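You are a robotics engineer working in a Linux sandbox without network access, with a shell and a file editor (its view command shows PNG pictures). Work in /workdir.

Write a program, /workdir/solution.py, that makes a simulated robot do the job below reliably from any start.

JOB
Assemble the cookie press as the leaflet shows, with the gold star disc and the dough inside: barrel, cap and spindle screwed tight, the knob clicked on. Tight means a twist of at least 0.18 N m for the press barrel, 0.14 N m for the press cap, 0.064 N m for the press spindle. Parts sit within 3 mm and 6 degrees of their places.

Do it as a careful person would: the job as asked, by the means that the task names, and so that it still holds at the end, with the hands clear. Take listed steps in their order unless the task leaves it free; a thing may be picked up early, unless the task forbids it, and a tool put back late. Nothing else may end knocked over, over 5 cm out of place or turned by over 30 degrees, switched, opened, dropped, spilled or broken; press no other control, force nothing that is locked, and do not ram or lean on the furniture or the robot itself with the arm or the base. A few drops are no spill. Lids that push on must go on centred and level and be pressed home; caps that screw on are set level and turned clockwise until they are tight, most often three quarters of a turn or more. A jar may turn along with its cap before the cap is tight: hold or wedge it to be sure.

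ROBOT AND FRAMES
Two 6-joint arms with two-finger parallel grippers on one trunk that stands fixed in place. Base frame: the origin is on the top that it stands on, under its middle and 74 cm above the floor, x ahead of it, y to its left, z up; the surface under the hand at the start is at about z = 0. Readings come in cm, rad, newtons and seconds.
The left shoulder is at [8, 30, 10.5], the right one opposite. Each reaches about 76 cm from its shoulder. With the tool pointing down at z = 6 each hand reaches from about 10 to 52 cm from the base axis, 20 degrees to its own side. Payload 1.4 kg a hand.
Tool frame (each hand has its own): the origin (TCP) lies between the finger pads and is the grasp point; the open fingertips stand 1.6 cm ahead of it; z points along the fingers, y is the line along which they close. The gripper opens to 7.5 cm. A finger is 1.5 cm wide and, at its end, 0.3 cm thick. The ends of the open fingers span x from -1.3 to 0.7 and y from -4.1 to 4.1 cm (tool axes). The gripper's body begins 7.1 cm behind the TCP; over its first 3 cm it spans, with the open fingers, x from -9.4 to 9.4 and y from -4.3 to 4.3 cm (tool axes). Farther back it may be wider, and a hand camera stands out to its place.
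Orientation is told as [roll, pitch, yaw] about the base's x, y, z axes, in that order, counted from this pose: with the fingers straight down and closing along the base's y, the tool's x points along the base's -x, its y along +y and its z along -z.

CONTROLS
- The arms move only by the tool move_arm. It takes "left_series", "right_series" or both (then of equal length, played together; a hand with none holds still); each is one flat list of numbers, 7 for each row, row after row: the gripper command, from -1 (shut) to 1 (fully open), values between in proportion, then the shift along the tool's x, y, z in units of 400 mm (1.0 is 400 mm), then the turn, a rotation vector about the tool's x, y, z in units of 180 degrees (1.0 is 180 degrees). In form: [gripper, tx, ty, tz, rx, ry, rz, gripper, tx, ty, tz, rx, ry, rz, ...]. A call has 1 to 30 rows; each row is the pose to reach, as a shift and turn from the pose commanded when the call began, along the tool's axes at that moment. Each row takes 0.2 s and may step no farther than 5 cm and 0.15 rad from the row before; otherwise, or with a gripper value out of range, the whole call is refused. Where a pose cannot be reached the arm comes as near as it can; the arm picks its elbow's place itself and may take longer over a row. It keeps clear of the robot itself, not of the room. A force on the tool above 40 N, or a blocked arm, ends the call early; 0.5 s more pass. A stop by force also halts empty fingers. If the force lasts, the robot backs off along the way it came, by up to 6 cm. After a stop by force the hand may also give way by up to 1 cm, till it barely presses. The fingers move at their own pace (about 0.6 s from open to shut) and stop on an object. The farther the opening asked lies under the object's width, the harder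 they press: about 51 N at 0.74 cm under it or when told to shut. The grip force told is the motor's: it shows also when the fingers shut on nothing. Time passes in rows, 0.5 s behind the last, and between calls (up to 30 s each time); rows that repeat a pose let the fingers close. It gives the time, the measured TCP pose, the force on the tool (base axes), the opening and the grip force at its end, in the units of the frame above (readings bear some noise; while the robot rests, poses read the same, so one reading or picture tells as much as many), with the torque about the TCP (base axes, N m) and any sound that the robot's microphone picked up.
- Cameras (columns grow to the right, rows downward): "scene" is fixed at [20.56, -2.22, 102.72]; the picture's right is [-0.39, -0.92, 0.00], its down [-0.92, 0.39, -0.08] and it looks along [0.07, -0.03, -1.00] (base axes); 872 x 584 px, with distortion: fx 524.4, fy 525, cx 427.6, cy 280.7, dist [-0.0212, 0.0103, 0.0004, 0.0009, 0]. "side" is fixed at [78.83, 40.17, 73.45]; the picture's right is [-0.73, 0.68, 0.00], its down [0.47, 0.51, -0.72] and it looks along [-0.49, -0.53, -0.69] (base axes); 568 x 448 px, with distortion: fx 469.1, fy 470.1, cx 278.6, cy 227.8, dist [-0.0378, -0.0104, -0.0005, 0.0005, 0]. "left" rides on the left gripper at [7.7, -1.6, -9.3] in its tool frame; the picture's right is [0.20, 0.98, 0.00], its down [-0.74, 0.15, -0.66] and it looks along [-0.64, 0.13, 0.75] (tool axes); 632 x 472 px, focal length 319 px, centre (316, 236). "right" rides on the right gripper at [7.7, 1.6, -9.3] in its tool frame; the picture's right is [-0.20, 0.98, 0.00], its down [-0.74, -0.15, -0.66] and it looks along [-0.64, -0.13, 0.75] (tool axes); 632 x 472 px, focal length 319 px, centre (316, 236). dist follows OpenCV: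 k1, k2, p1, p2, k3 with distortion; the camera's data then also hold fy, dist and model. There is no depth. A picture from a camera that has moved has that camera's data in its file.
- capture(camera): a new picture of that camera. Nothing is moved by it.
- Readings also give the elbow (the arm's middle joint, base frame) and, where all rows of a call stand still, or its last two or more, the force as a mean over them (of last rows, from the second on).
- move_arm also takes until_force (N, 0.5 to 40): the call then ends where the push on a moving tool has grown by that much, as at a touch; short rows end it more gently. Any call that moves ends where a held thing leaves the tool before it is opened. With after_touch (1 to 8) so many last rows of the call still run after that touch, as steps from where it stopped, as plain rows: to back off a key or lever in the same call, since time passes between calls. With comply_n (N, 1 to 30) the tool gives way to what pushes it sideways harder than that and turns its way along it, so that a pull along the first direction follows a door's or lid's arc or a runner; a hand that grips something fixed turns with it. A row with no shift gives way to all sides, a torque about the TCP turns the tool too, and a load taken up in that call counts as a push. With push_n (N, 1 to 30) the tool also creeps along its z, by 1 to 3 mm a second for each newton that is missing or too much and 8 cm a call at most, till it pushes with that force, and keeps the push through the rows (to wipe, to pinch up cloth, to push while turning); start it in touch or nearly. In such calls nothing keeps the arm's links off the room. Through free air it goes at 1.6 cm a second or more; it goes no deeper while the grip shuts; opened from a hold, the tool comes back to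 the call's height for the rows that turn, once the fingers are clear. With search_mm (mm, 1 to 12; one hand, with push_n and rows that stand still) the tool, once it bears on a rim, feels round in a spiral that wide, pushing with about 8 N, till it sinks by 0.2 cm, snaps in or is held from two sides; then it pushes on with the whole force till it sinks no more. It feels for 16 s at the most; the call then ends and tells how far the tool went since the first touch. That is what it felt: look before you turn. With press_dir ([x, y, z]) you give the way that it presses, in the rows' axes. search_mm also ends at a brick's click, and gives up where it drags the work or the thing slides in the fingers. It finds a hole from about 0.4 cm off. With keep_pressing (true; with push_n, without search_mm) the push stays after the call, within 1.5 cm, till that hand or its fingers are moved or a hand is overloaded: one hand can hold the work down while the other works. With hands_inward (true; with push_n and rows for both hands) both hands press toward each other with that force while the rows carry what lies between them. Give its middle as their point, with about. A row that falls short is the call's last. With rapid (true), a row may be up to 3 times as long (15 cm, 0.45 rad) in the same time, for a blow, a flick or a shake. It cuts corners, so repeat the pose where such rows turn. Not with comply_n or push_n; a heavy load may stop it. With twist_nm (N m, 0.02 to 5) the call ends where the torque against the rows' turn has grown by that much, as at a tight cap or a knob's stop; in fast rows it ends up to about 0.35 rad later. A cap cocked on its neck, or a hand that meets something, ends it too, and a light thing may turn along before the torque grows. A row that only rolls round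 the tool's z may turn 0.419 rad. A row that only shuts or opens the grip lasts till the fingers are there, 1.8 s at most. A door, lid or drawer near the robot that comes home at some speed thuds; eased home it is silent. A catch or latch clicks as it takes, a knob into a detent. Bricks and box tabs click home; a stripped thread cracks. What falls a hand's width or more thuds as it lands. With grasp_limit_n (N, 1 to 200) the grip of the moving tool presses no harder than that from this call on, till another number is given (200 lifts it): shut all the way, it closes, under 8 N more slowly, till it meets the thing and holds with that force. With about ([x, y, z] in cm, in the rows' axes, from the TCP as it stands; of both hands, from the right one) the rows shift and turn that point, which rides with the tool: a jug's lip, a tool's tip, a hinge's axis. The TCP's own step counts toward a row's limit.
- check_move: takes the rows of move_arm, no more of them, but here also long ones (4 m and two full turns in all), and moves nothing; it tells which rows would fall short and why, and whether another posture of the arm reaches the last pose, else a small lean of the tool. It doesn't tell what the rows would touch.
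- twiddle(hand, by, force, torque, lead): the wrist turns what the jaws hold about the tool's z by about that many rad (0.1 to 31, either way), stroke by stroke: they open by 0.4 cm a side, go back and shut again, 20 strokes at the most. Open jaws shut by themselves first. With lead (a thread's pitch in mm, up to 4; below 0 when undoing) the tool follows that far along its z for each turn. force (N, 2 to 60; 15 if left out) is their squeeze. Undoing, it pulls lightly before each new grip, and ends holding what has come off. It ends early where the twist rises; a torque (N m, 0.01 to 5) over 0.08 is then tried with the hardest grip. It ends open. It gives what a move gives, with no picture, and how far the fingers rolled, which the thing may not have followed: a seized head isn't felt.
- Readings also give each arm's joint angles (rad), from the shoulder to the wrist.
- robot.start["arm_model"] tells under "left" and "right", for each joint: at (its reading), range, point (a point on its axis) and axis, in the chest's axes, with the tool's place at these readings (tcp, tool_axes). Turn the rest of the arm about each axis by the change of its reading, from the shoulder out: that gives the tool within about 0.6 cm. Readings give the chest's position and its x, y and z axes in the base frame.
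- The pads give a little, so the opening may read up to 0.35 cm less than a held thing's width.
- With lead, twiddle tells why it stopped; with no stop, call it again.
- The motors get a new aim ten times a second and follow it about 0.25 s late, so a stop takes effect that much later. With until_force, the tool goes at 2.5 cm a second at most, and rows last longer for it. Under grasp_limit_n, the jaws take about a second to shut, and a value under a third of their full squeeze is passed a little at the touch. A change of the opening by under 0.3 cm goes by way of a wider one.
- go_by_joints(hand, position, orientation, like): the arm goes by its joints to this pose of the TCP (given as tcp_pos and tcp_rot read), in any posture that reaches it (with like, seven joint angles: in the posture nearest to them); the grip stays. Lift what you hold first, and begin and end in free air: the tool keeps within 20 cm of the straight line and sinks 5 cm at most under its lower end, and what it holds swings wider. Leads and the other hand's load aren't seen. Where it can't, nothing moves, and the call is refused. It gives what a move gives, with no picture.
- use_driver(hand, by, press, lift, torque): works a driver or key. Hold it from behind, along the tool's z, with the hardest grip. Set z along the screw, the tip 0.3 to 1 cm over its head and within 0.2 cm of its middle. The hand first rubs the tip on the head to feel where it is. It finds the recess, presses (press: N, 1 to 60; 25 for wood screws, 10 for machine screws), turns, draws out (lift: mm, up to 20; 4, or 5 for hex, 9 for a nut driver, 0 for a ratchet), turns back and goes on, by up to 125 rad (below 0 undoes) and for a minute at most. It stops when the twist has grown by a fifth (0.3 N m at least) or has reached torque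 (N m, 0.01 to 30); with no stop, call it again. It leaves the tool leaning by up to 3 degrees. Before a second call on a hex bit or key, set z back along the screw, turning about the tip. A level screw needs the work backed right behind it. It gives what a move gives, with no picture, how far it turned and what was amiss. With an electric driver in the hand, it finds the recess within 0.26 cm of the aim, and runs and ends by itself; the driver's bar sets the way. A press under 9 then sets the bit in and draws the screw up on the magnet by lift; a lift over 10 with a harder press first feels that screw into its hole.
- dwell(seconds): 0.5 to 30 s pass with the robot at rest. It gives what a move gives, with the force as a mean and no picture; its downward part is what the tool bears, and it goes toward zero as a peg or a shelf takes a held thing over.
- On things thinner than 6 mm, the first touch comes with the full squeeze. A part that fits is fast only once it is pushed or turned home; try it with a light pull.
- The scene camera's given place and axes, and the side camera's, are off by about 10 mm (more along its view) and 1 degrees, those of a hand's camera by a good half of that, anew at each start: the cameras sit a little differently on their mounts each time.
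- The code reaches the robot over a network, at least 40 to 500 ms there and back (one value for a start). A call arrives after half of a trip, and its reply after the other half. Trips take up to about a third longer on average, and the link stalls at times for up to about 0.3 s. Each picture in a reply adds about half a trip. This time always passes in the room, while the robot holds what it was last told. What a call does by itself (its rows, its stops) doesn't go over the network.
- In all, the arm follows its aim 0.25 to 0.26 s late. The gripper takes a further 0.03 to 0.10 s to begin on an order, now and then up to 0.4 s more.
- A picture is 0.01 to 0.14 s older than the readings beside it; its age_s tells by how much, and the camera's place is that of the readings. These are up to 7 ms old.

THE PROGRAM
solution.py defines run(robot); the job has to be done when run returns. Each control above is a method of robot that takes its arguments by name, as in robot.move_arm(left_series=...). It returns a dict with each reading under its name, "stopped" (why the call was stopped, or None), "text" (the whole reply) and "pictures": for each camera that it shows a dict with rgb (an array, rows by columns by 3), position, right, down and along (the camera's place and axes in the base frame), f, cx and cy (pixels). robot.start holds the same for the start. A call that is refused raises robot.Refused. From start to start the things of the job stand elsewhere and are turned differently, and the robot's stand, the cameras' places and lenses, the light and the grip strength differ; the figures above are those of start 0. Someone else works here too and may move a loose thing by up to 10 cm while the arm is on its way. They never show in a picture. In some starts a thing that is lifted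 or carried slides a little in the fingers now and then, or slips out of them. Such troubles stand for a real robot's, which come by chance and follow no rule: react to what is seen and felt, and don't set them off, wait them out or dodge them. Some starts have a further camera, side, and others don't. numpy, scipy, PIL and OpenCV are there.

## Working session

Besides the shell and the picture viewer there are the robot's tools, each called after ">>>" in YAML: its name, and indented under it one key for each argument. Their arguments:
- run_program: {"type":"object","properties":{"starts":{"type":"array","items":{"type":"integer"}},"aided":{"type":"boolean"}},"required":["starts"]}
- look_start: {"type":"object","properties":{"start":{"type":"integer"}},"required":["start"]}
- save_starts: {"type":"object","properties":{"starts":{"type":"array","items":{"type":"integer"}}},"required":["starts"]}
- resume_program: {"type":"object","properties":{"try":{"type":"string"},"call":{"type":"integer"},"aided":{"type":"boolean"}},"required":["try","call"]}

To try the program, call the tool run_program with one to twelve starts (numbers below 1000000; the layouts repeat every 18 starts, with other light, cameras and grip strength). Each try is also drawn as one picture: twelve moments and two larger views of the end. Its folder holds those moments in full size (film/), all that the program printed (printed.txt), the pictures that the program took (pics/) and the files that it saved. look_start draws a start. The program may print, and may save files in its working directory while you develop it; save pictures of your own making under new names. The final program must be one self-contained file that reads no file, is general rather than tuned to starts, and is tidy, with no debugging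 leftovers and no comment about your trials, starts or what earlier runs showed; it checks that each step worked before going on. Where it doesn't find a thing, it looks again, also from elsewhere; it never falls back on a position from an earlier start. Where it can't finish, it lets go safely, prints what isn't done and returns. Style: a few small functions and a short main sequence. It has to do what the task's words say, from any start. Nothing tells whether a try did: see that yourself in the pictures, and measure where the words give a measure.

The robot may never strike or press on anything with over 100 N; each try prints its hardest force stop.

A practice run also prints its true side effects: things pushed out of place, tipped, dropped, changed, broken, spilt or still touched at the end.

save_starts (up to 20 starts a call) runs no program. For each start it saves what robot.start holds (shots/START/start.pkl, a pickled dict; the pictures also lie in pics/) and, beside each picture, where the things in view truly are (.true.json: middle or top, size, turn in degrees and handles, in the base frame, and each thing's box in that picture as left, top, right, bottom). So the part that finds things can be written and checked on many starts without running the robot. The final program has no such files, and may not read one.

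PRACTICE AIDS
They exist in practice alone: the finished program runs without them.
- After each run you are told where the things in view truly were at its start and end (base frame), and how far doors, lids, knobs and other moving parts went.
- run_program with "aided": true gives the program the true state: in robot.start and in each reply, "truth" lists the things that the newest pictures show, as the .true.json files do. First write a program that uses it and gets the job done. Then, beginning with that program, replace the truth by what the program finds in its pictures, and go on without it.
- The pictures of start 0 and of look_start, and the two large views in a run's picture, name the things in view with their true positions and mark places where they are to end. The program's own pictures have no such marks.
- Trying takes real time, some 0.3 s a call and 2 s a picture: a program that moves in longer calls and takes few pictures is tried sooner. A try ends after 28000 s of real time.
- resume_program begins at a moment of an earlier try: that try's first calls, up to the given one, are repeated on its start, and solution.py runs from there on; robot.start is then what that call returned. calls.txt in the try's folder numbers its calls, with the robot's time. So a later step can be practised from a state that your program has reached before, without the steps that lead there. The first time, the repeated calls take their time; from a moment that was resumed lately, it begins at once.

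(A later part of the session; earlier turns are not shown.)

View /workdir/v/sc0.png

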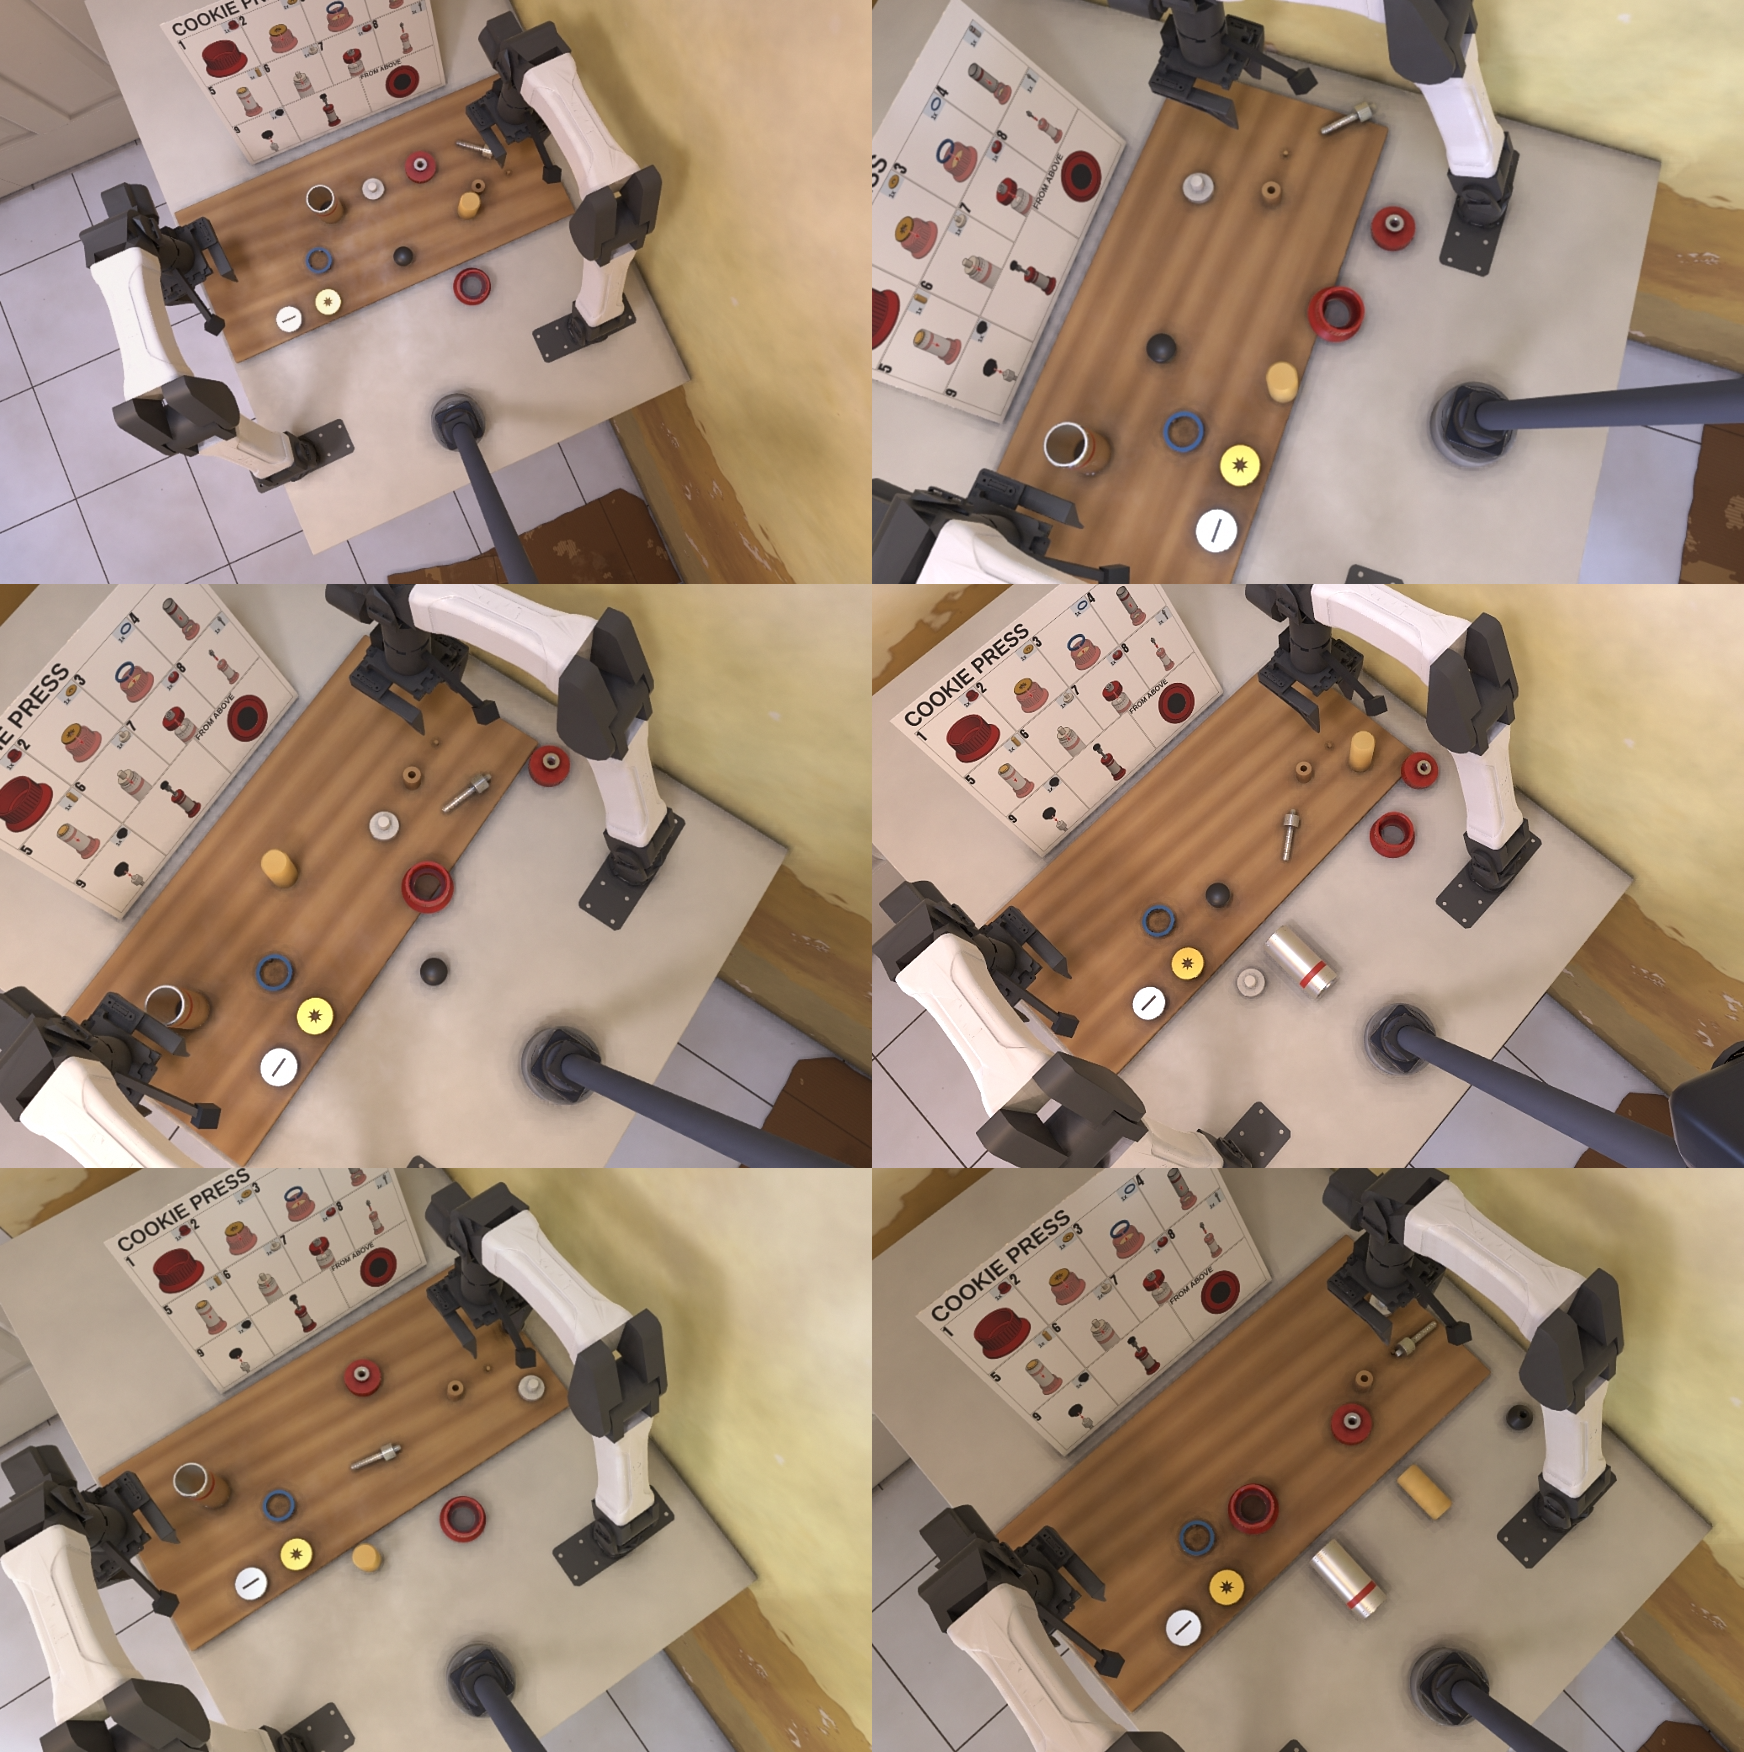

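View /workdir/v/sc1.png

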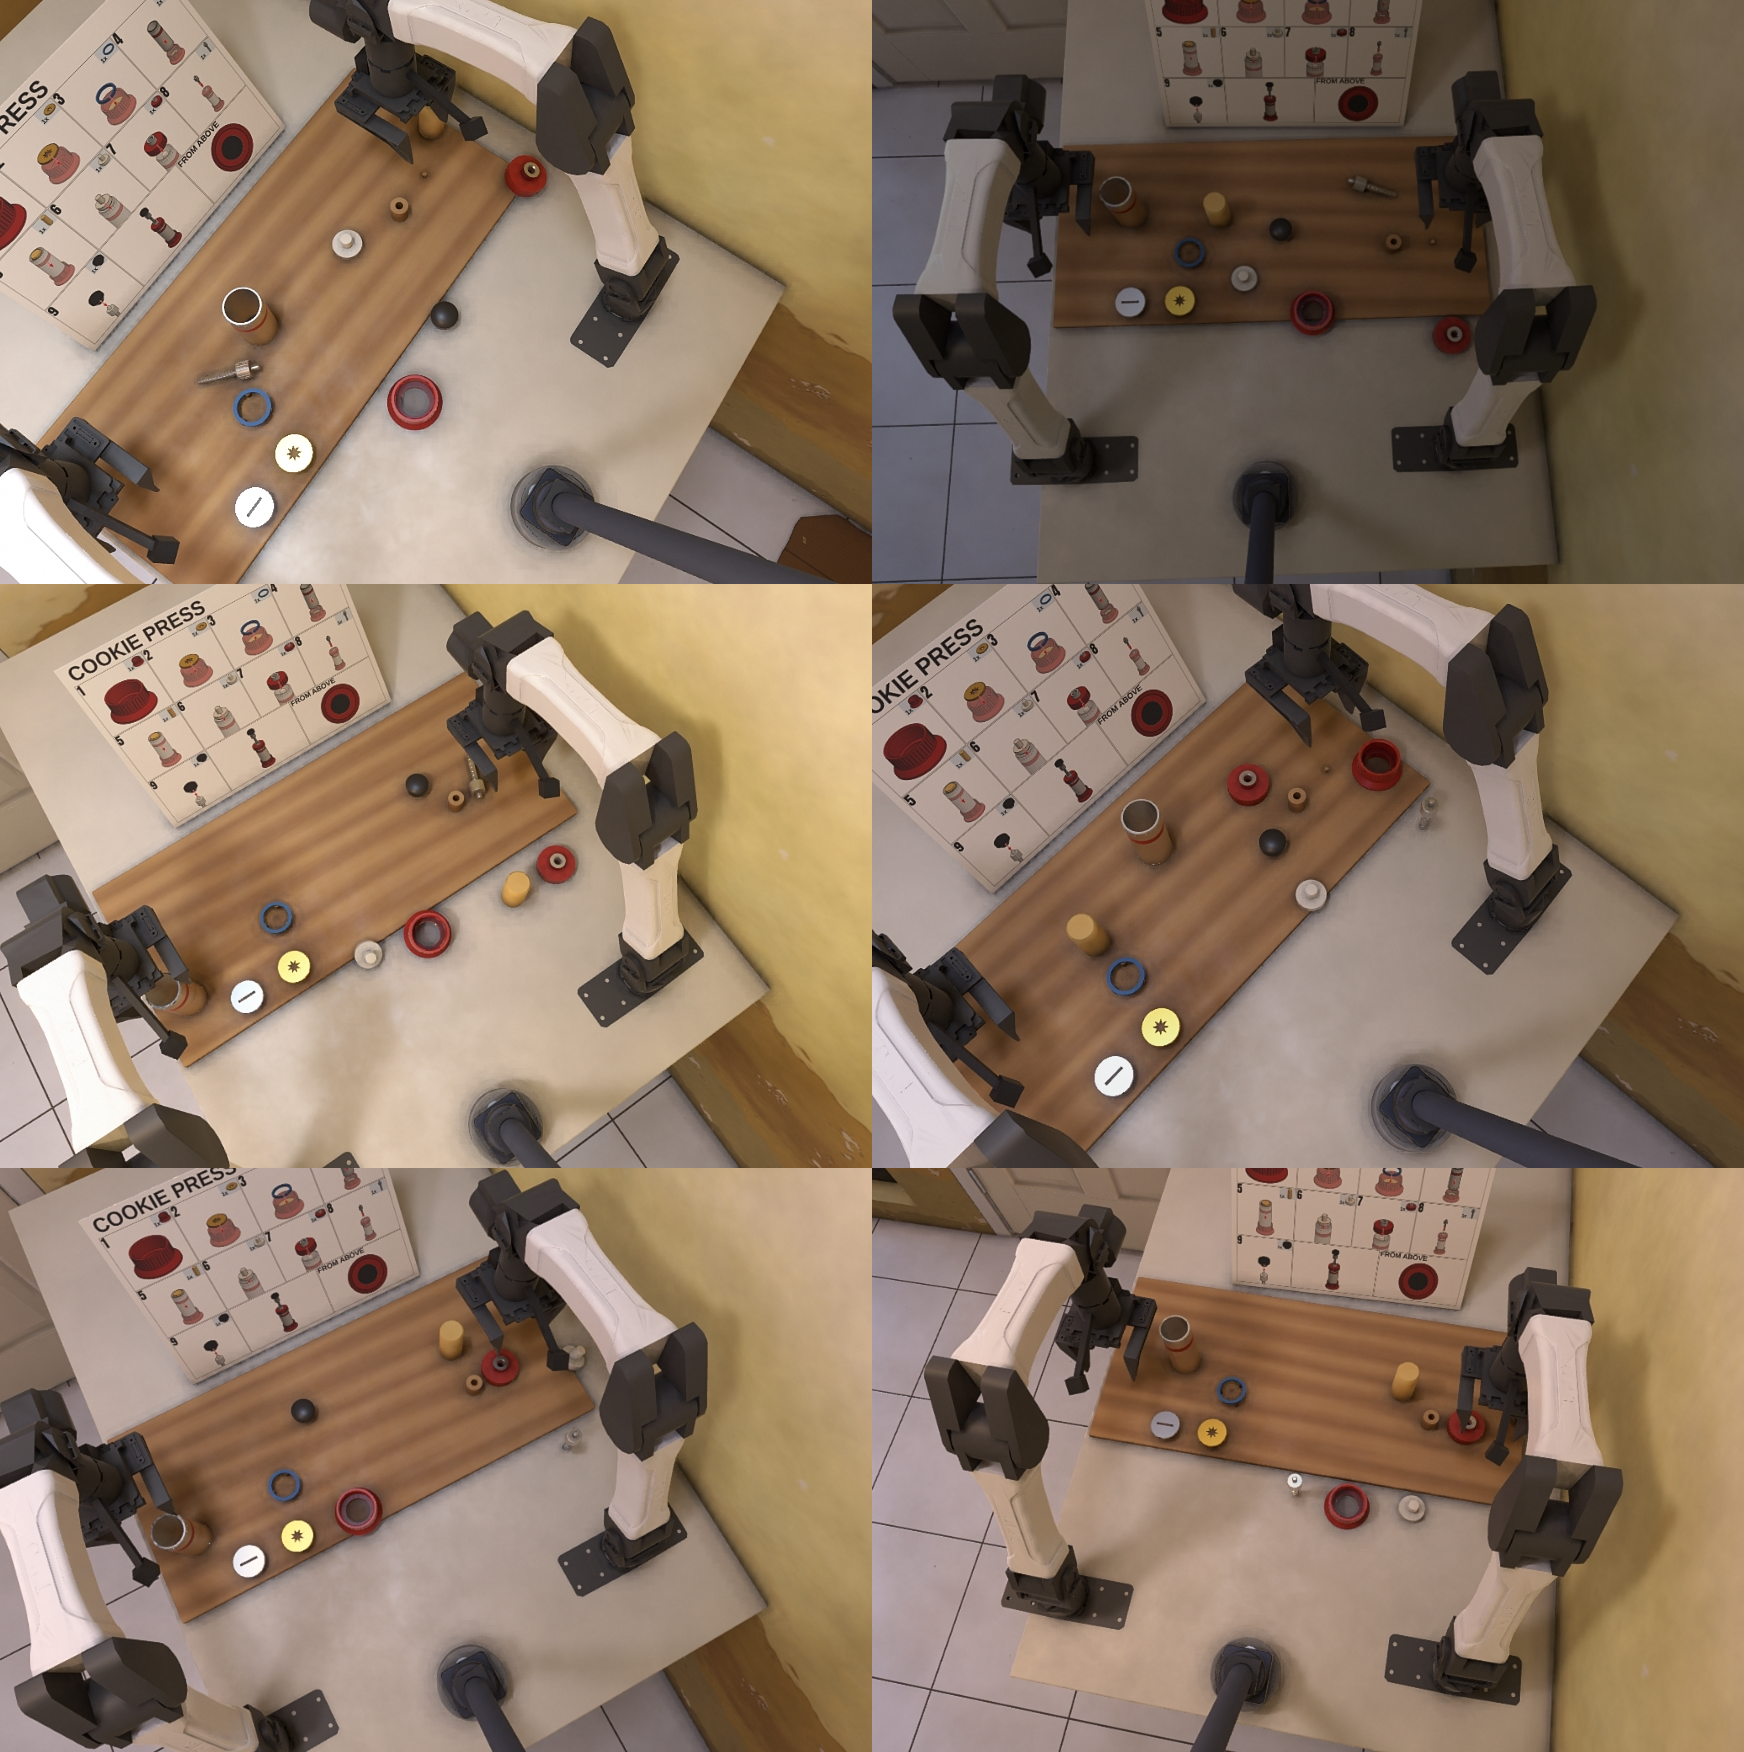

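View /workdir/v/sc2.png

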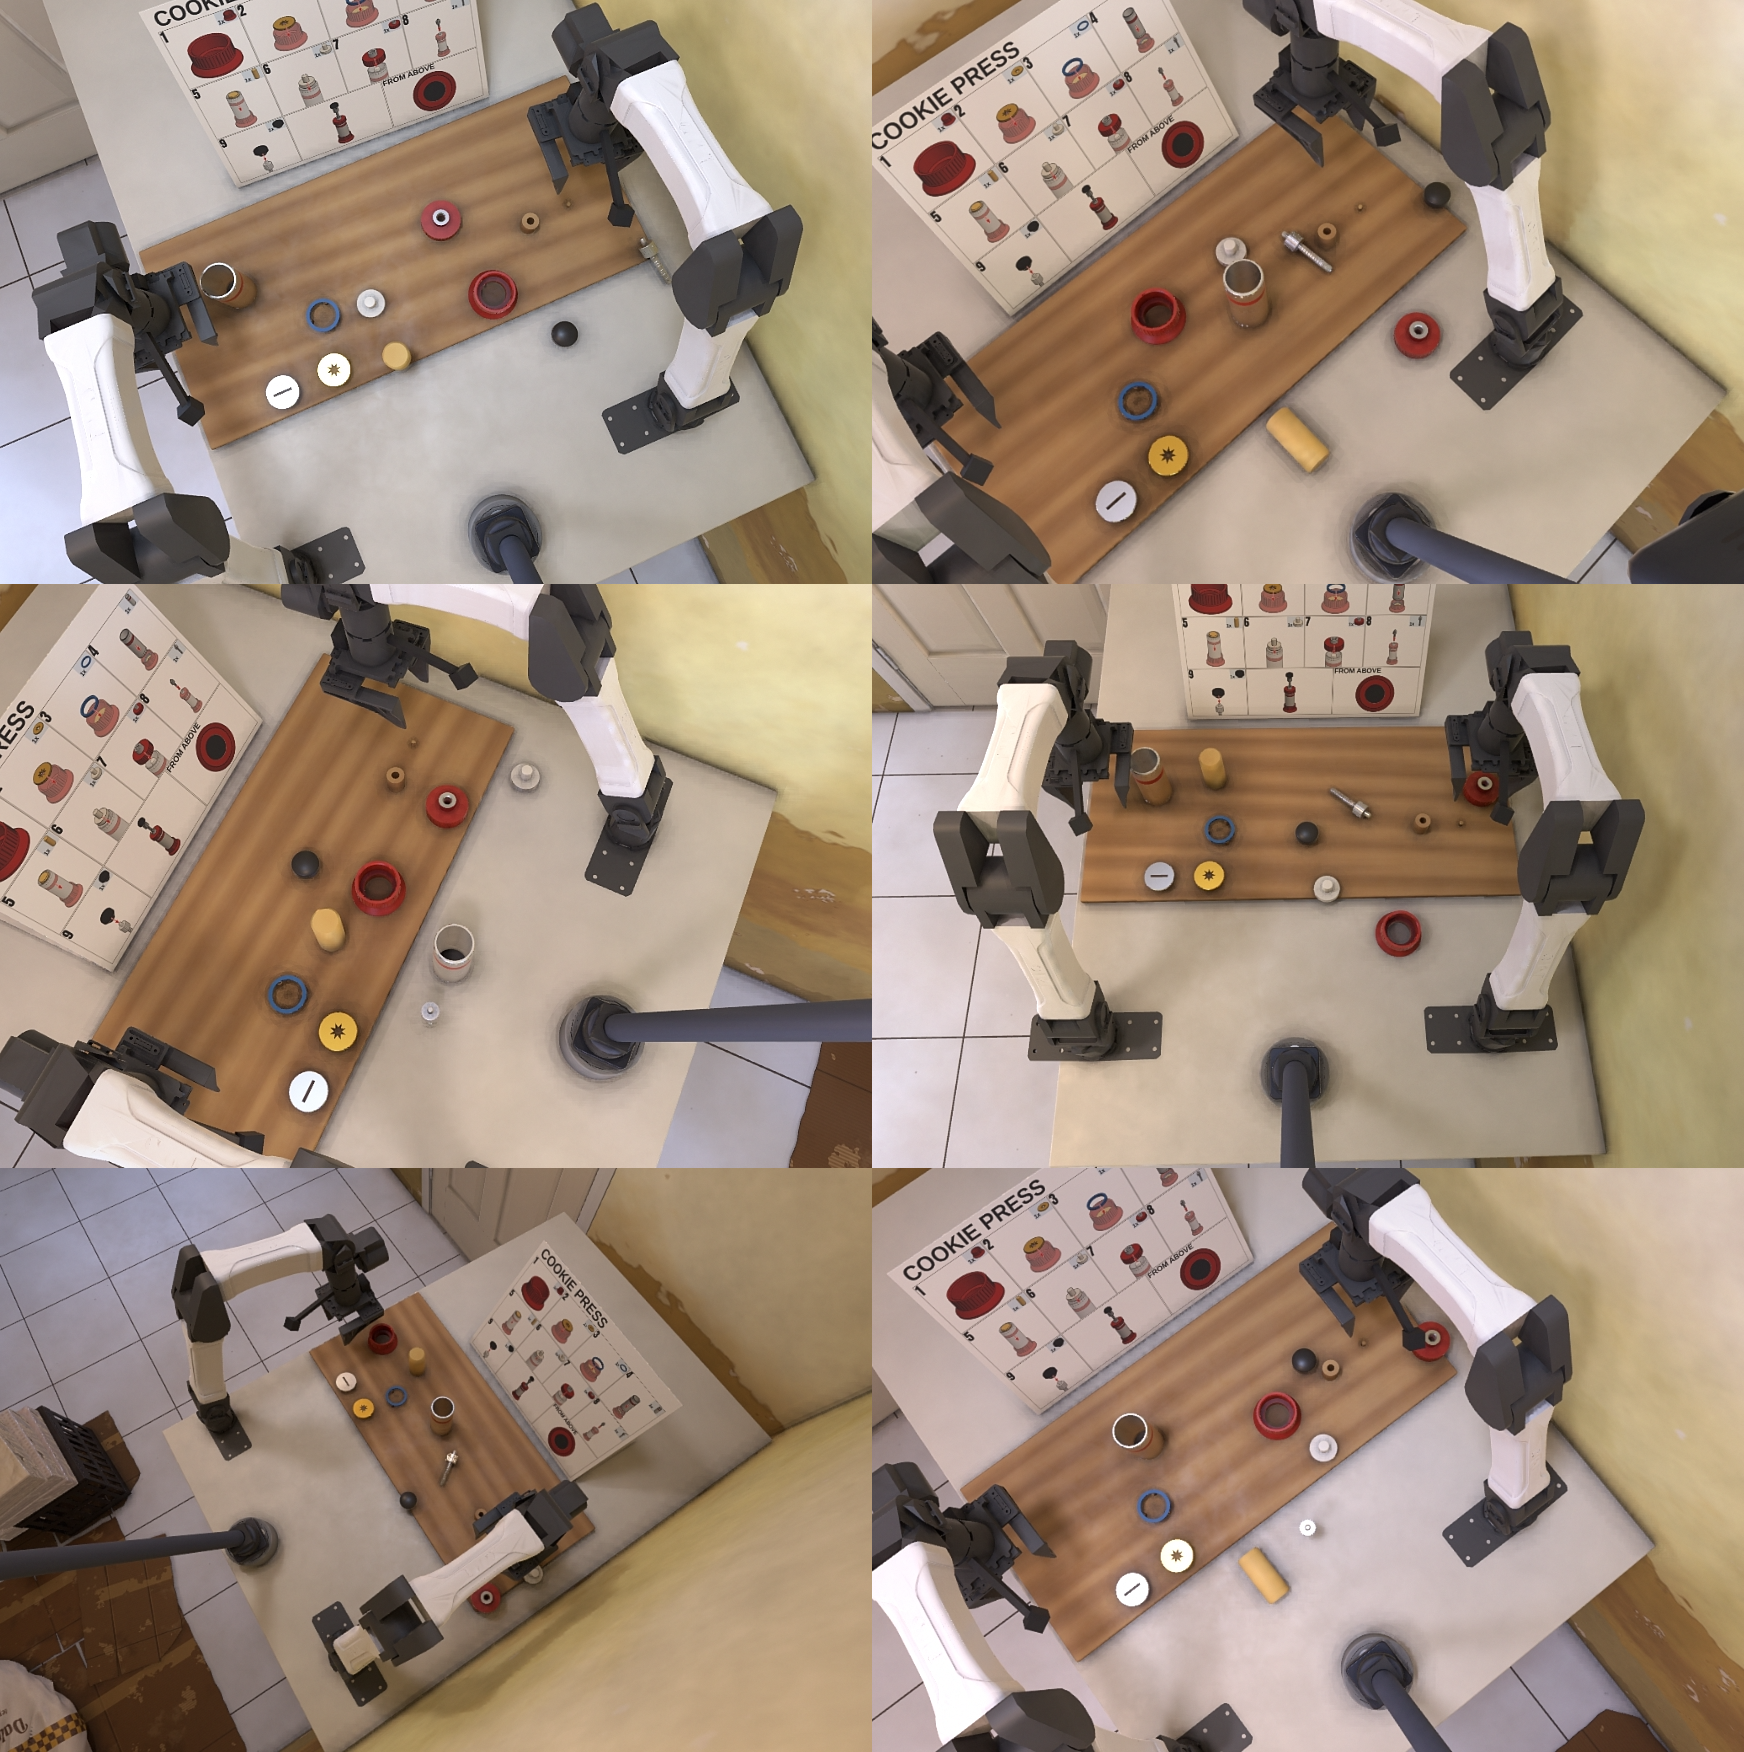

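```bash
cd /workdir; python3 -c "
import json,glob
D={}
for i in range(18):
    seen={}
    for f in glob.glob(f'shots/{i}/pics/*.true.json'):
        for x in json.load(open(f))['things']: seen[x['name']]=x
    for n,x in seen.items(): D.setdefault(n,[]).append((i,x))
for n,l in D.items():
    print(n)
    for i,x in l: print('  ',i,*[x[k] for k in x if k not in('name','box')])
" | grep -v -e "^$" | awk '/^(star|slit|sealing|leaflet)/{skip=1} /^(press|dough|cookie)/{skip=0} !skip'
```

```text
press foot ring
   0 [22.1, -13.2, 1.7] [7.4, 7.4, 3.4] -160.0 0 [0.0, 3.4]
   1 [20.1, -8.6, 2.5] [7.4, 7.4, 3.4] -56.0 14 [-0.4, 5.4]
   2 [28.2, -10.0, 2.9] [7.4, 7.4, 3.4] 148.0 0 [1.2, 4.6]
   3 [21.4, -24.0, 1.7] [7.4, 7.4, 3.4] -169.0 0 [0.0, 3.4]
   4 [21.2, -11.4, 1.7] [7.4, 7.4, 3.4] 34.0 0 [0.0, 3.4]
   5 [36.3, 3.0, 2.9] [7.4, 7.4, 3.4] -107.0 0 [1.2, 4.6]
   6 [21.9, -1.2, 1.7] [7.4, 7.4, 3.4] 22.0 0 [0.0, 3.4]
   7 [28.1, -8.2, 2.9] [7.4, 7.4, 3.4] 84.0 0 [1.2, 4.6]
   8 [28.7, -6.3, 2.3] [7.4, 7.4, 3.4] 78.0 10 [-0.1, 4.8]
   9 [33.5, -33.6, 2.9] [7.4, 7.4, 3.4] -163.0 0 [1.2, 4.6]
   10 [29.8, 3.4, 2.9] [7.4, 7.4, 3.4] 121.0 0 [1.2, 4.6]
   11 [27.7, -10.6, 1.7] [7.4, 7.4, 3.4] -115.0 0 [0.0, 3.4]
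   12 [31.5, -12.6, 2.9] [7.4, 7.4, 3.4] -97.0 0 [1.2, 4.6]
   13 [41.1, 2.6, 2.9] [7.4, 7.4, 3.4] -97.0 0 [1.2, 4.6]
   14 [34.3, -6.3, 2.9] [7.4, 7.4, 3.4] -158.0 0 [1.2, 4.6]
   15 [21.0, -17.0, 1.7] [7.4, 7.4, 3.4] 45.0 0 [0.0, 3.4]
   16 [48.7, 26.6, 2.9] [7.4, 7.4, 3.4] -63.0 0 [1.2, 4.6]
   17 [38.5, -11.2, 2.9] [7.4, 7.4, 3.4] 90.0 0 [1.2, 4.6]
dough roll
   0 [36.0, -18.3, 5.2] [3.7, 3.7, 8.0] 89.0 0 [1.2, 9.2]
   1 [23.8, 2.8, 5.2] [3.7, 3.7, 8.0] -5.0 0 [1.2, 9.2]
   2 [45.8, 0.0, 5.2] [3.7, 3.7, 8.0] 69.0 0 [1.2, 9.2]
   3 [33.7, -29.9, 5.2] [3.7, 3.7, 8.0] -167.0 0 [1.2, 9.2]
   4 [23.9, 4.4, 4.0] [3.7, 3.7, 8.0] -156.0 0 [0.0, 8.0]
   5 [21.1, -16.8, 1.9] [3.7, 3.7, 8.0] 89.0 90 [-0.7, 4.4]
   6 [43.1, -35.7, 5.2] [3.7, 3.7, 8.0] -40.0 0 [1.2, 9.2]
   7 [44.8, 6.8, 5.2] [3.7, 3.7, 8.0] -23.0 0 [1.2, 9.2]
   8 [26.6, -20.8, 4.0] [3.7, 3.7, 8.0] -117.0 0 [0.0, 8.0]
   9 [44.4, 11.8, 5.2] [3.7, 3.7, 8.0] -102.0 0 [1.2, 9.2]
   10 [46.5, -21.7, 5.2] [3.7, 3.7, 8.0] 76.0 0 [1.2, 9.2]
   11 [48.9, -16.7, 5.2] [3.7, 3.7, 8.0] -31.0 0 [1.2, 9.2]
   12 [28.5, 4.0, 5.2] [3.7, 3.7, 8.0] -5.0 0 [1.2, 9.2]
   13 [16.3, 0.1, 1.8] [3.7, 3.7, 8.0] -89.0 90 [-0.7, 4.4]
   14 [37.0, 2.4, 5.2] [3.7, 3.7, 8.0] -167.0 0 [1.2, 9.2]
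   15 [48.5, 12.8, 5.2] [3.7, 3.7, 8.0] 100.0 0 [1.2, 9.2]
   16 [51.6, 15.4, 5.2] [3.7, 3.7, 8.0] -124.0 0 [1.2, 9.2]
   17 [20.6, 4.8, 1.8] [3.7, 3.7, 8.0] -89.0 90 [-0.4, 4.0]
press piston
   0 [47.1, -3.3, 2.8] [4.2, 4.2, 3.1] -122.0 0 [1.2, 4.3]
   1 [43.6, -19.7, 2.8] [4.2, 4.2, 3.1] 30.0 0 [1.2, 4.3]
   2 [38.3, -13.8, 2.8] [4.2, 4.2, 3.1] 152.0 0 [1.2, 4.3]
   3 [21.8, 8.7, 1.6] [4.2, 4.2, 3.1] -39.0 0 [0.0, 3.1]
   4 [32.7, -32.7, 2.8] [4.2, 4.2, 3.1] 55.0 0 [1.2, 4.3]
   5 [46.2, -33.2, 2.8] [4.2, 4.2, 3.1] 10.0 0 [1.2, 4.3]
   6 [42.1, -13.6, 2.8] [4.2, 4.2, 3.1] -138.0 0 [1.2, 4.3]
   7 [34.0, 2.8, 2.8] [4.2, 4.2, 3.1] -43.0 0 [1.2, 4.3]
   8 [30.8, 3.0, 2.3] [4.2, 4.2, 3.1] 62.0 30 [-0.5, 5.1]
   9 [27.5, -12.3, 2.8] [4.2, 4.2, 3.1] -126.0 0 [1.2, 4.3]
   10 [36.0, -39.0, 2.3] [4.2, 4.2, 3.1] -130.0 31 [-0.5, 5.1]
   11 [29.1, -20.9, 1.6] [4.2, 4.2, 3.1] -71.0 0 [0.0, 3.1]
   12 [37.4, 4.6, 2.8] [4.2, 4.2, 3.1] -34.0 0 [1.2, 4.3]
   13 [41.6, -10.8, 2.8] [4.2, 4.2, 3.1] 178.0 0 [1.2, 4.3]
   14 [22.6, -30.9, 1.6] [4.2, 4.2, 3.1] 127.0 0 [0.0, 3.1]
   15 [28.2, -5.7, 2.8] [4.2, 4.2, 3.1] 41.0 0 [1.2, 4.3]
   16 [46.4, -37.7, 2.8] [4.2, 4.2, 3.1] -29.0 0 [1.2, 4.3]
   17 [30.2, -13.7, 2.8] [4.2, 4.2, 3.1] -78.0 0 [1.2, 4.3]
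press barrel
   0 [46.6, 6.0, 6.7] [5.0, 5.0, 11.0] -138.0 0 [1.2, 12.2]
   1 [43.9, 18.0, 6.7] [5.0, 5.0, 11.0] 14.0 0 [1.2, 12.2]
   2 [45.0, 22.2, 6.7] [5.0, 5.0, 11.0] 160.0 0 [1.2, 12.2]
   3 [18.3, 1.5, 2.4] [5.0, 5.0, 11.0] -92.0 90 [-0.5, 5.4]
   4 [46.3, 19.4, 6.7] [5.0, 5.0, 11.0] -158.0 0 [1.2, 12.2]
   5 [19.7, 0.1, 2.4] [5.0, 5.0, 11.0] -91.0 90 [-1.0, 5.9]
   6 [44.8, 2.8, 6.7] [5.0, 5.0, 11.0] -98.0 0 [1.2, 12.2]
   7 [45.9, 21.6, 6.7] [5.0, 5.0, 11.0] 2.0 0 [1.2, 12.2]
   8 [40.3, 28.8, 6.7] [5.0, 5.0, 11.0] -99.0 0 [1.2, 12.2]
   9 [48.3, -2.9, 6.7] [5.0, 5.0, 11.0] -46.0 0 [1.2, 12.2]
   10 [37.6, 27.4, 6.7] [5.0, 5.0, 11.0] 153.0 0 [1.2, 12.2]
   11 [48.4, 21.0, 6.7] [5.0, 5.0, 11.0] 9.0 0 [1.2, 12.2]
   12 [46.9, 21.9, 6.7] [5.0, 5.0, 11.0] 60.0 0 [1.2, 12.2]
   13 [33.5, -7.1, 6.7] [5.0, 5.0, 11.0] -137.0 0 [1.2, 12.2]
   14 [21.2, -1.2, 5.5] [5.0, 5.0, 11.0] -59.0 0 [0.0, 11.0]
   15 [46.3, 22.7, 6.7] [5.0, 5.0, 11.0] 7.0 0 [1.2, 12.2]
   16 [48.6, 0.5, 6.7] [5.0, 5.0, 11.0] -99.0 0 [1.2, 12.2]
   17 [47.1, 7.1, 6.7] [5.0, 5.0, 11.0] -148.0 0 [1.2, 12.2]
press cap
   0 [47.3, -13.4, 2.7] [5.9, 5.9, 3.0] -4.0 0 [1.2, 4.2]
   1 [16.6, -22.6, 1.5] [5.9, 5.9, 3.0] 95.0 0 [0.0, 3.0]
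   2 [23.8, -35.4, 1.5] [5.9, 5.9, 3.0] 35.0 0 [0.0, 3.0]
   3 [25.2, -35.4, 2.2] [5.9, 5.9, 3.0] -146.0 16 [-0.3, 4.8]
   4 [49.4, -10.5, 2.7] [5.9, 5.9, 3.0] -22.0 0 [1.2, 4.2]
   5 [35.6, -16.0, 2.7] [5.9, 5.9, 3.0] -61.0 0 [1.2, 4.2]
   6 [27.2, -37.1, 2.3] [5.9, 5.9, 3.0] -126.0 16 [-0.2, 4.7]
   7 [23.7, -30.8, 1.5] [5.9, 5.9, 3.0] -123.0 0 [0.0, 3.0]
   8 [26.9, -29.3, 1.5] [5.9, 5.9, 3.0] 145.0 0 [0.0, 3.0]
   9 [45.2, -18.7, 2.7] [5.9, 5.9, 3.0] -106.0 0 [1.2, 4.2]
   10 [39.9, -27.1, 2.7] [5.9, 5.9, 3.0] -88.0 0 [1.2, 4.2]
   11 [44.2, -27.9, 2.7] [5.9, 5.9, 3.0] -19.0 0 [1.2, 4.2]
   12 [44.8, -9.9, 2.7] [5.9, 5.9, 3.0] -81.0 0 [1.2, 4.2]
   13 [15.8, -20.9, 1.5] [5.9, 5.9, 3.0] -88.0 0 [0.0, 3.0]
   14 [30.8, -21.3, 2.7] [5.9, 5.9, 3.0] -38.0 0 [1.2, 4.2]
   15 [45.7, -32.9, 2.7] [5.9, 5.9, 3.0] 106.0 0 [1.2, 4.2]
   16 [35.3, -36.2, 2.7] [5.9, 5.9, 3.0] -128.0 0 [1.2, 4.2]
   17 [33.4, -37.0, 2.7] [5.9, 5.9, 3.0] 68.0 0 [1.2, 4.2]
press spindle
   0 [46.3, -25.1, 2.1] [2.3, 2.3, 8.5] -44.0 83 [0.2, 4.1]
   1 [27.2, -36.2, 2.1] [2.3, 2.3, 8.5] -48.0 83 [0.2, 4.1]
   2 [31.3, -24.6, 2.1] [2.3, 2.3, 8.5] -20.0 83 [0.2, 4.1]
   3 [33.4, -12.3, 2.1] [2.3, 2.3, 8.5] 32.0 83 [0.2, 4.1]
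   4 [36.9, -5.1, 2.1] [2.3, 2.3, 8.5] -13.0 83 [0.2, 4.1]
   5 [38.5, -32.7, 2.1] [2.3, 2.3, 8.5] 180.0 83 [0.2, 4.1]
   6 [44.0, 10.1, 2.1] [2.3, 2.3, 8.5] -40.0 83 [0.2, 4.1]
   7 [49.2, -19.2, 2.1] [2.3, 2.3, 8.5] 164.0 83 [0.2, 4.1]
   8 [46.2, -27.0, 2.1] [2.3, 2.3, 8.5] -111.0 83 [0.2, 4.1]
   9 [22.9, -31.1, 4.3] [2.3, 2.3, 8.5] 134.0 0 [0.0, 8.5]
   10 [23.8, -30.2, 4.3] [2.3, 2.3, 8.5] 121.0 0 [0.0, 8.5]
   11 [28.5, -2.0, 4.3] [2.3, 2.3, 8.5] -103.0 0 [0.0, 8.5]
   12 [26.4, -37.0, 1.8] [2.3, 2.3, 8.5] 109.0 70 [-1.0, 4.6]
   13 [34.5, -18.4, 2.1] [2.3, 2.3, 8.5] 100.0 83 [0.2, 4.1]
   14 [20.7, 6.8, 4.3] [2.3, 2.3, 8.5] -152.0 0 [0.0, 8.5]
   15 [43.4, -10.2, 2.1] [2.3, 2.3, 8.5] -44.0 83 [0.2, 4.1]
   16 [44.2, -9.1, 2.1] [2.3, 2.3, 8.5] 122.0 83 [0.2, 4.1]
   17 [22.0, -4.4, 4.3] [2.3, 2.3, 8.5] -37.0 0 [0.0, 8.5]
press knob
   0 [32.6, -3.3, 2.6] [3.8, 3.8, 2.8] 131.0 0 [1.2, 4.0]
   1 [40.0, 3.1, 2.6] [3.8, 3.8, 2.8] 178.0 0 [1.2, 4.0]
   2 [20.8, -0.7, 1.4] [3.8, 3.8, 2.8] 105.0 0 [0.0, 2.8]
   3 [34.6, 2.6, 2.6] [3.8, 3.8, 2.8] -36.0 0 [1.2, 4.0]
   4 [43.5, -36.5, 2.6] [3.8, 3.8, 2.8] 83.0 0 [1.2, 4.0]
   5 [19.2, -35.6, 1.4] [3.8, 3.8, 2.8] -100.0 180 [0.0, 2.8]
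   6 [25.2, -13.0, 1.5] [3.8, 3.8, 2.8] 9.0 4 [-0.1, 3.0]
   7 [42.0, -3.4, 2.6] [3.8, 3.8, 2.8] -160.0 0 [1.2, 4.0]
   8 [49.8, -18.2, 2.6] [3.8, 3.8, 2.8] -43.0 0 [1.2, 4.0]
   9 [36.3, -14.2, 2.6] [3.8, 3.8, 2.8] -22.0 0 [1.2, 4.0]
   10 [47.9, 4.0, 2.6] [3.8, 3.8, 2.8] -13.0 0 [1.2, 4.0]
   11 [47.1, -37.3, 2.6] [3.8, 3.8, 2.8] 81.0 0 [1.2, 4.0]
   12 [21.9, -19.8, 1.4] [3.8, 3.8, 2.8] -119.0 0 [0.0, 2.8]
   13 [28.0, -37.5, 2.6] [3.8, 3.8, 2.8] 180.0 0 [1.2, 4.0]
   14 [44.6, -5.0, 2.6] [3.8, 3.8, 2.8] -81.0 0 [1.2, 4.0]
   15 [37.6, -2.7, 2.6] [3.8, 3.8, 2.8] -51.0 0 [1.2, 4.0]
   16 [32.7, -10.6, 2.6] [3.8, 3.8, 2.8] -53.0 0 [1.2, 4.0]
   17 [42.6, -19.5, 2.6] [3.8, 3.8, 2.8] -93.0 0 [1.2, 4.0]
cookie press board
   0 [43.0, -1.8, 2.1] [72.0, 32.0, 4.2] -90.0 0 [0.0, 4.2]
   1 [37.9, -1.6, 2.1] [72.0, 32.0, 4.2] -91.0 0 [0.0, 4.2]
   2 [43.0, -1.8, 2.1] [72.0, 32.0, 4.2] -90.0 0 [0.0, 4.2]
   3 [43.0, -1.8, 2.1] [72.0, 32.0, 4.2] -90.0 0 [0.0, 4.2]
   4 [43.0, -1.8, 2.1] [72.0, 32.0, 4.2] -90.0 0 [0.0, 4.2]
   5 [43.0, -1.8, 2.1] [72.0, 32.0, 4.2] -90.0 0 [0.0, 4.2]
   6 [43.0, -1.8, 2.1] [72.0, 32.0, 4.2] -90.0 0 [0.0, 4.2]
   7 [43.0, -1.8, 2.1] [72.0, 32.0, 4.2] -90.0 0 [0.0, 4.2]
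   8 [48.0, -1.8, 2.1] [72.0, 32.0, 4.2] -90.0 0 [0.0, 4.2]
   9 [42.2, -1.3, 2.1] [72.0, 32.0, 4.2] -90.0 0 [0.0, 4.2]
   10 [43.0, -1.8, 2.1] [72.0, 32.0, 4.2] -90.0 0 [0.0, 4.2]
   11 [48.0, -1.8, 2.1] [72.0, 32.0, 4.2] -90.0 0 [0.0, 4.2]
   12 [43.0, -1.8, 2.1] [72.0, 32.0, 4.2] -90.0 0 [0.0, 4.2]
   13 [38.0, -1.8, 2.1] [72.0, 32.0, 4.2] -90.0 0 [0.0, 4.2]
   14 [43.0, -1.8, 2.1] [72.0, 32.0, 4.2] -90.0 0 [0.0, 4.2]
   15 [43.0, -1.8, 2.1] [72.0, 32.0, 4.2] -90.0 0 [0.0, 4.2]
   16 [48.0, -1.8, 2.1] [72.0, 32.0, 4.2] -90.0 0 [0.0, 4.2]
   17 [43.0, -1.8, 2.1] [72.0, 32.0, 4.2] -90.0 0 [0.0, 4.2]
```

```bash
mkdir -p /workdir/dev && cd /workdir/dev && cat > kin.py <<'EOF'
import numpy as np
from scipy.spatial.transform import Rotation as Rot
DOWN = np.diag([-1.0, 1.0, -1.0])
UP = np.array([0.0, 0.0, 1.0])
def unit(v):
    v=np.asarray(v,float); return v/np.linalg.norm(v)
def rot(v): return Rot.from_rotvec(v).as_matrix()
def rotvec(R): return Rot.from_matrix(R).as_rotvec()
def pose(R,p):
    T=np.eye(4);T[:3,:3]=R;T[:3,3]=p;return T
def inv(T): return pose(T[:3,:3].T,-T[:3,:3].T@T[:3,3])
def rpy(r): return Rot.from_euler('xyz',r).as_matrix()@DOWN
def to_rpy(R): return Rot.from_matrix(R@DOWN).as_euler('xyz')
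class Chain:
    def __init__(s,start,side):
        m=start['arm_model'][side]; k=[0,1,3,4,5,6]
        C=np.array(start['chest axes']).T; c=np.array(start['chest position'])
        s.at=np.array(m['at'])[k]; s.range=np.array(m['range'])[k]
        s.point=np.array(m['point'])[k]@C.T+c
        s.axis=np.array([unit(a) for a in np.array(m['axis'])[k]@C.T])
        s.home=pose(Rot.from_matrix(C@np.array(m['tool_axes']).T).as_matrix(),C@m['tcp']+c)
        s.K=[np.cross(np.eye(3),a) for a in s.axis]
    def fk(s,q,full=False):
        T=np.eye(4);P=[];A=[]
        for i in range(6):
            P.append(T[:3,:3]@s.point[i]+T[:3,3]);A.append(T[:3,:3]@s.axis[i])
            a=q[i]-s.at[i];R=np.eye(3)+np.sin(a)*s.K[i]+(1-np.cos(a))*s.K[i]@s.K[i]
            T=T@pose(R,s.point[i]-R@s.point[i])
        T=T@s.home
        return (T,np.array(P),np.array(A)) if full else T
    def ik(s,G,q=None,it=40):
        q=s.at.copy() if q is None else np.array(q,float)
        for _ in range(it):
            T,P,A=s.fk(q,True)
            e=np.r_[G[:3,3]-T[:3,3],20*rotvec(G[:3,:3]@T[:3,:3].T)]
            if np.linalg.norm(e)<0.01:break
            J=np.vstack([np.cross(A,T[:3,3]-P).T,20*A.T])
            d=np.linalg.solve(J.T@J+0.5*np.eye(6),J.T@e)
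            q+=d*min(1,0.5/np.abs(d).max())
        margin=min((q-s.range[:,0]).min(),(s.range[:,1]-q).min())
        return q,(margin if np.linalg.norm(e)<0.1 else -9)
EOF
cat > e1.py <<'EOF'
import pickle,time
LOG=[]
class Arm:
    def __init__(s,robot,side):
        s.r=robot;s.side=side;s.ch=Chain(robot.start,side);s.last=robot.start
        s.cmd=s.read()
    def read(s): return pose(rpy(s.last[s.side+'_tcp_rot']),s.last[s.side+'_tcp_pos'])
    def go(s,G,g=1,**k):
        D=inv(s.cmd)@G;v=rotvec(D[:3,:3]);n=int(max(np.linalg.norm(D[:3,3])/3,np.linalg.norm(v)/0.13))+1
        rows=[]
        for i in list(range(1,n+1))+[n]: rows+=[g,*(D[:3,3]*i/n/40),*(v*i/n/np.pi)]
        t=time.time()
        s.last=s.r.move_arm(**{s.side+'_series':[float(x) for x in rows]},**k);s.cmd=G
        print('go',s.side,G[:3,3].round(2),to_rpy(G[:3,:3]).round(3),'->',s.last[s.side+'_tcp_pos'],s.last[s.side+'_tcp_rot'],s.last[s.side+'_wrist_force'],s.last['stopped'],list(s.last['pictures']),round(time.time()-t,2))
    def snap(s,cam=None):
        r=s.r.capture(camera=cam or s.side)
        LOG.append((cam or s.side,s.cmd,{k:v for k,v in s.last.items() if k!='pictures'},r))
        return r
def run(robot):
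    L,R=Arm(robot,'left'),Arm(robot,'right')
    print([x for x in dir(robot) if not x.startswith('_')])
    for A,y in((L,30),(R,-28)):
        A.last=robot.go_by_joints(hand=A.side,position=[35,y,17],orientation=[0,-0.2,0]);A.cmd=pose(rpy([0,-0.2,0]),[35,y,17])
    print(R.last['text'])
    print(robot.check_move(right_series=[1,0,0,-0.5,0,0,0]))
    r=R.snap();print(r['text'],list(r))
    R.go(pose(rpy([0,-0.5,0.4]),[42,-12,24]));print(R.last['text']);R.snap()
    R.go(pose(rpy([0,-0.5,0.2]),[54,-6,22]));R.snap()
    for p,o in [([42,-14,16],[0,-0.1,0]),([44,-14,11],[0,0,0]),([42,-26,13],[0,0.2,0]),([44,-26,7],[0,0.0,-0.6]),([40,-26,15],[0,0.0,0]),([25,-14,15],[0,0,0.7]),([21,-14,8],[0,0.0,0.7]),([19,-16,9],[0,0.5,0.7]),([28,-6,9],[0,0,0.7]),([28,6,10],[0,0,1.0]),([34,4,10],[0,0,1.5]),([36,-4,14],[0,0,0.3]),([36,-4,24],[0,-0.3,0.8]),([25,-20,24],[0,-0.3,0.8]),([25,-20,16],[0.4,0,0.8]),([25,-20,16],[-0.4,0,0.8]),([25,-20,16],[0,0,2.0])]:
        G=pose(rpy(o),p);print(R.ch.ik(G))
        R.go(G);R.snap()
    R.snap('scene')
    pickle.dump(LOG,open('log.pkl','wb'))
EOF
cat kin.py e1.py > ../solution.py; python3 -c "
from kin import *
import pickle
s=pickle.load(open('../shots/0/start.pkl','rb'))
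c=Chain(s,'right')
print(c.fk(c.at)); print(rpy(s['right_tcp_rot']))
for pitch in (0,0.1,0.2,0.3,0.5):
  out=[]
  for r in (15,20,25,30,35,40,45,50,55):
    zs=[z for z in np.arange(0,40,0.5) if c.ik(pose(rpy([0,-pitch,0]),[6+r,-30,z]))[1]>0]
    out.append((r,float(max(zs)) if zs else None))
  print(pitch,out)
"
```

```text
[[-9.99837037e-01  9.57489784e-03 -1.53042443e-02  3.98800000e+01]
 [ 9.42520772e-03  9.99907329e-01  9.82333844e-03 -2.94700000e+01]
 [ 1.53968835e-02  9.67749192e-03 -9.99834627e-01  1.20500000e+01]
 [ 0.00000000e+00  0.00000000e+00  0.00000000e+00  1.00000000e+00]]
[[-0.99983151  0.00915941 -0.01590787]
 [ 0.00899873  0.99990806  0.01014341]
 [ 0.01599932  0.00999855 -0.99982201]]
0 [(15, 16.5), (20, 17.5), (25, 17.5), (30, 16.5), (35, 14.5), (40, 11.0), (45, 5.0), (50, None), (55, None)]
0.1 [(15, 18.5), (20, 19.5), (25, 20.0), (30, 19.0), (35, 17.5), (40, 14.5), (45, 9.5), (50, None), (55, None)]
0.2 [(15, 20.0), (20, 21.5), (25, 22.0), (30, 22.0), (35, 20.5), (40, 18.0), (45, 13.5), (50, 6.5), (55, None)]
0.3 [(15, 21.5), (20, 23.5), (25, 24.5), (30, 24.5), (35, 23.5), (40, 21.0), (45, 17.5), (50, 11.0), (55, None)]
0.5 [(15, 26.0), (20, 28.5), (25, 29.5), (30, 30.0), (35, 29.0), (40, 27.5), (45, 24.5), (50, 19.5), (55, 12.0)]
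```

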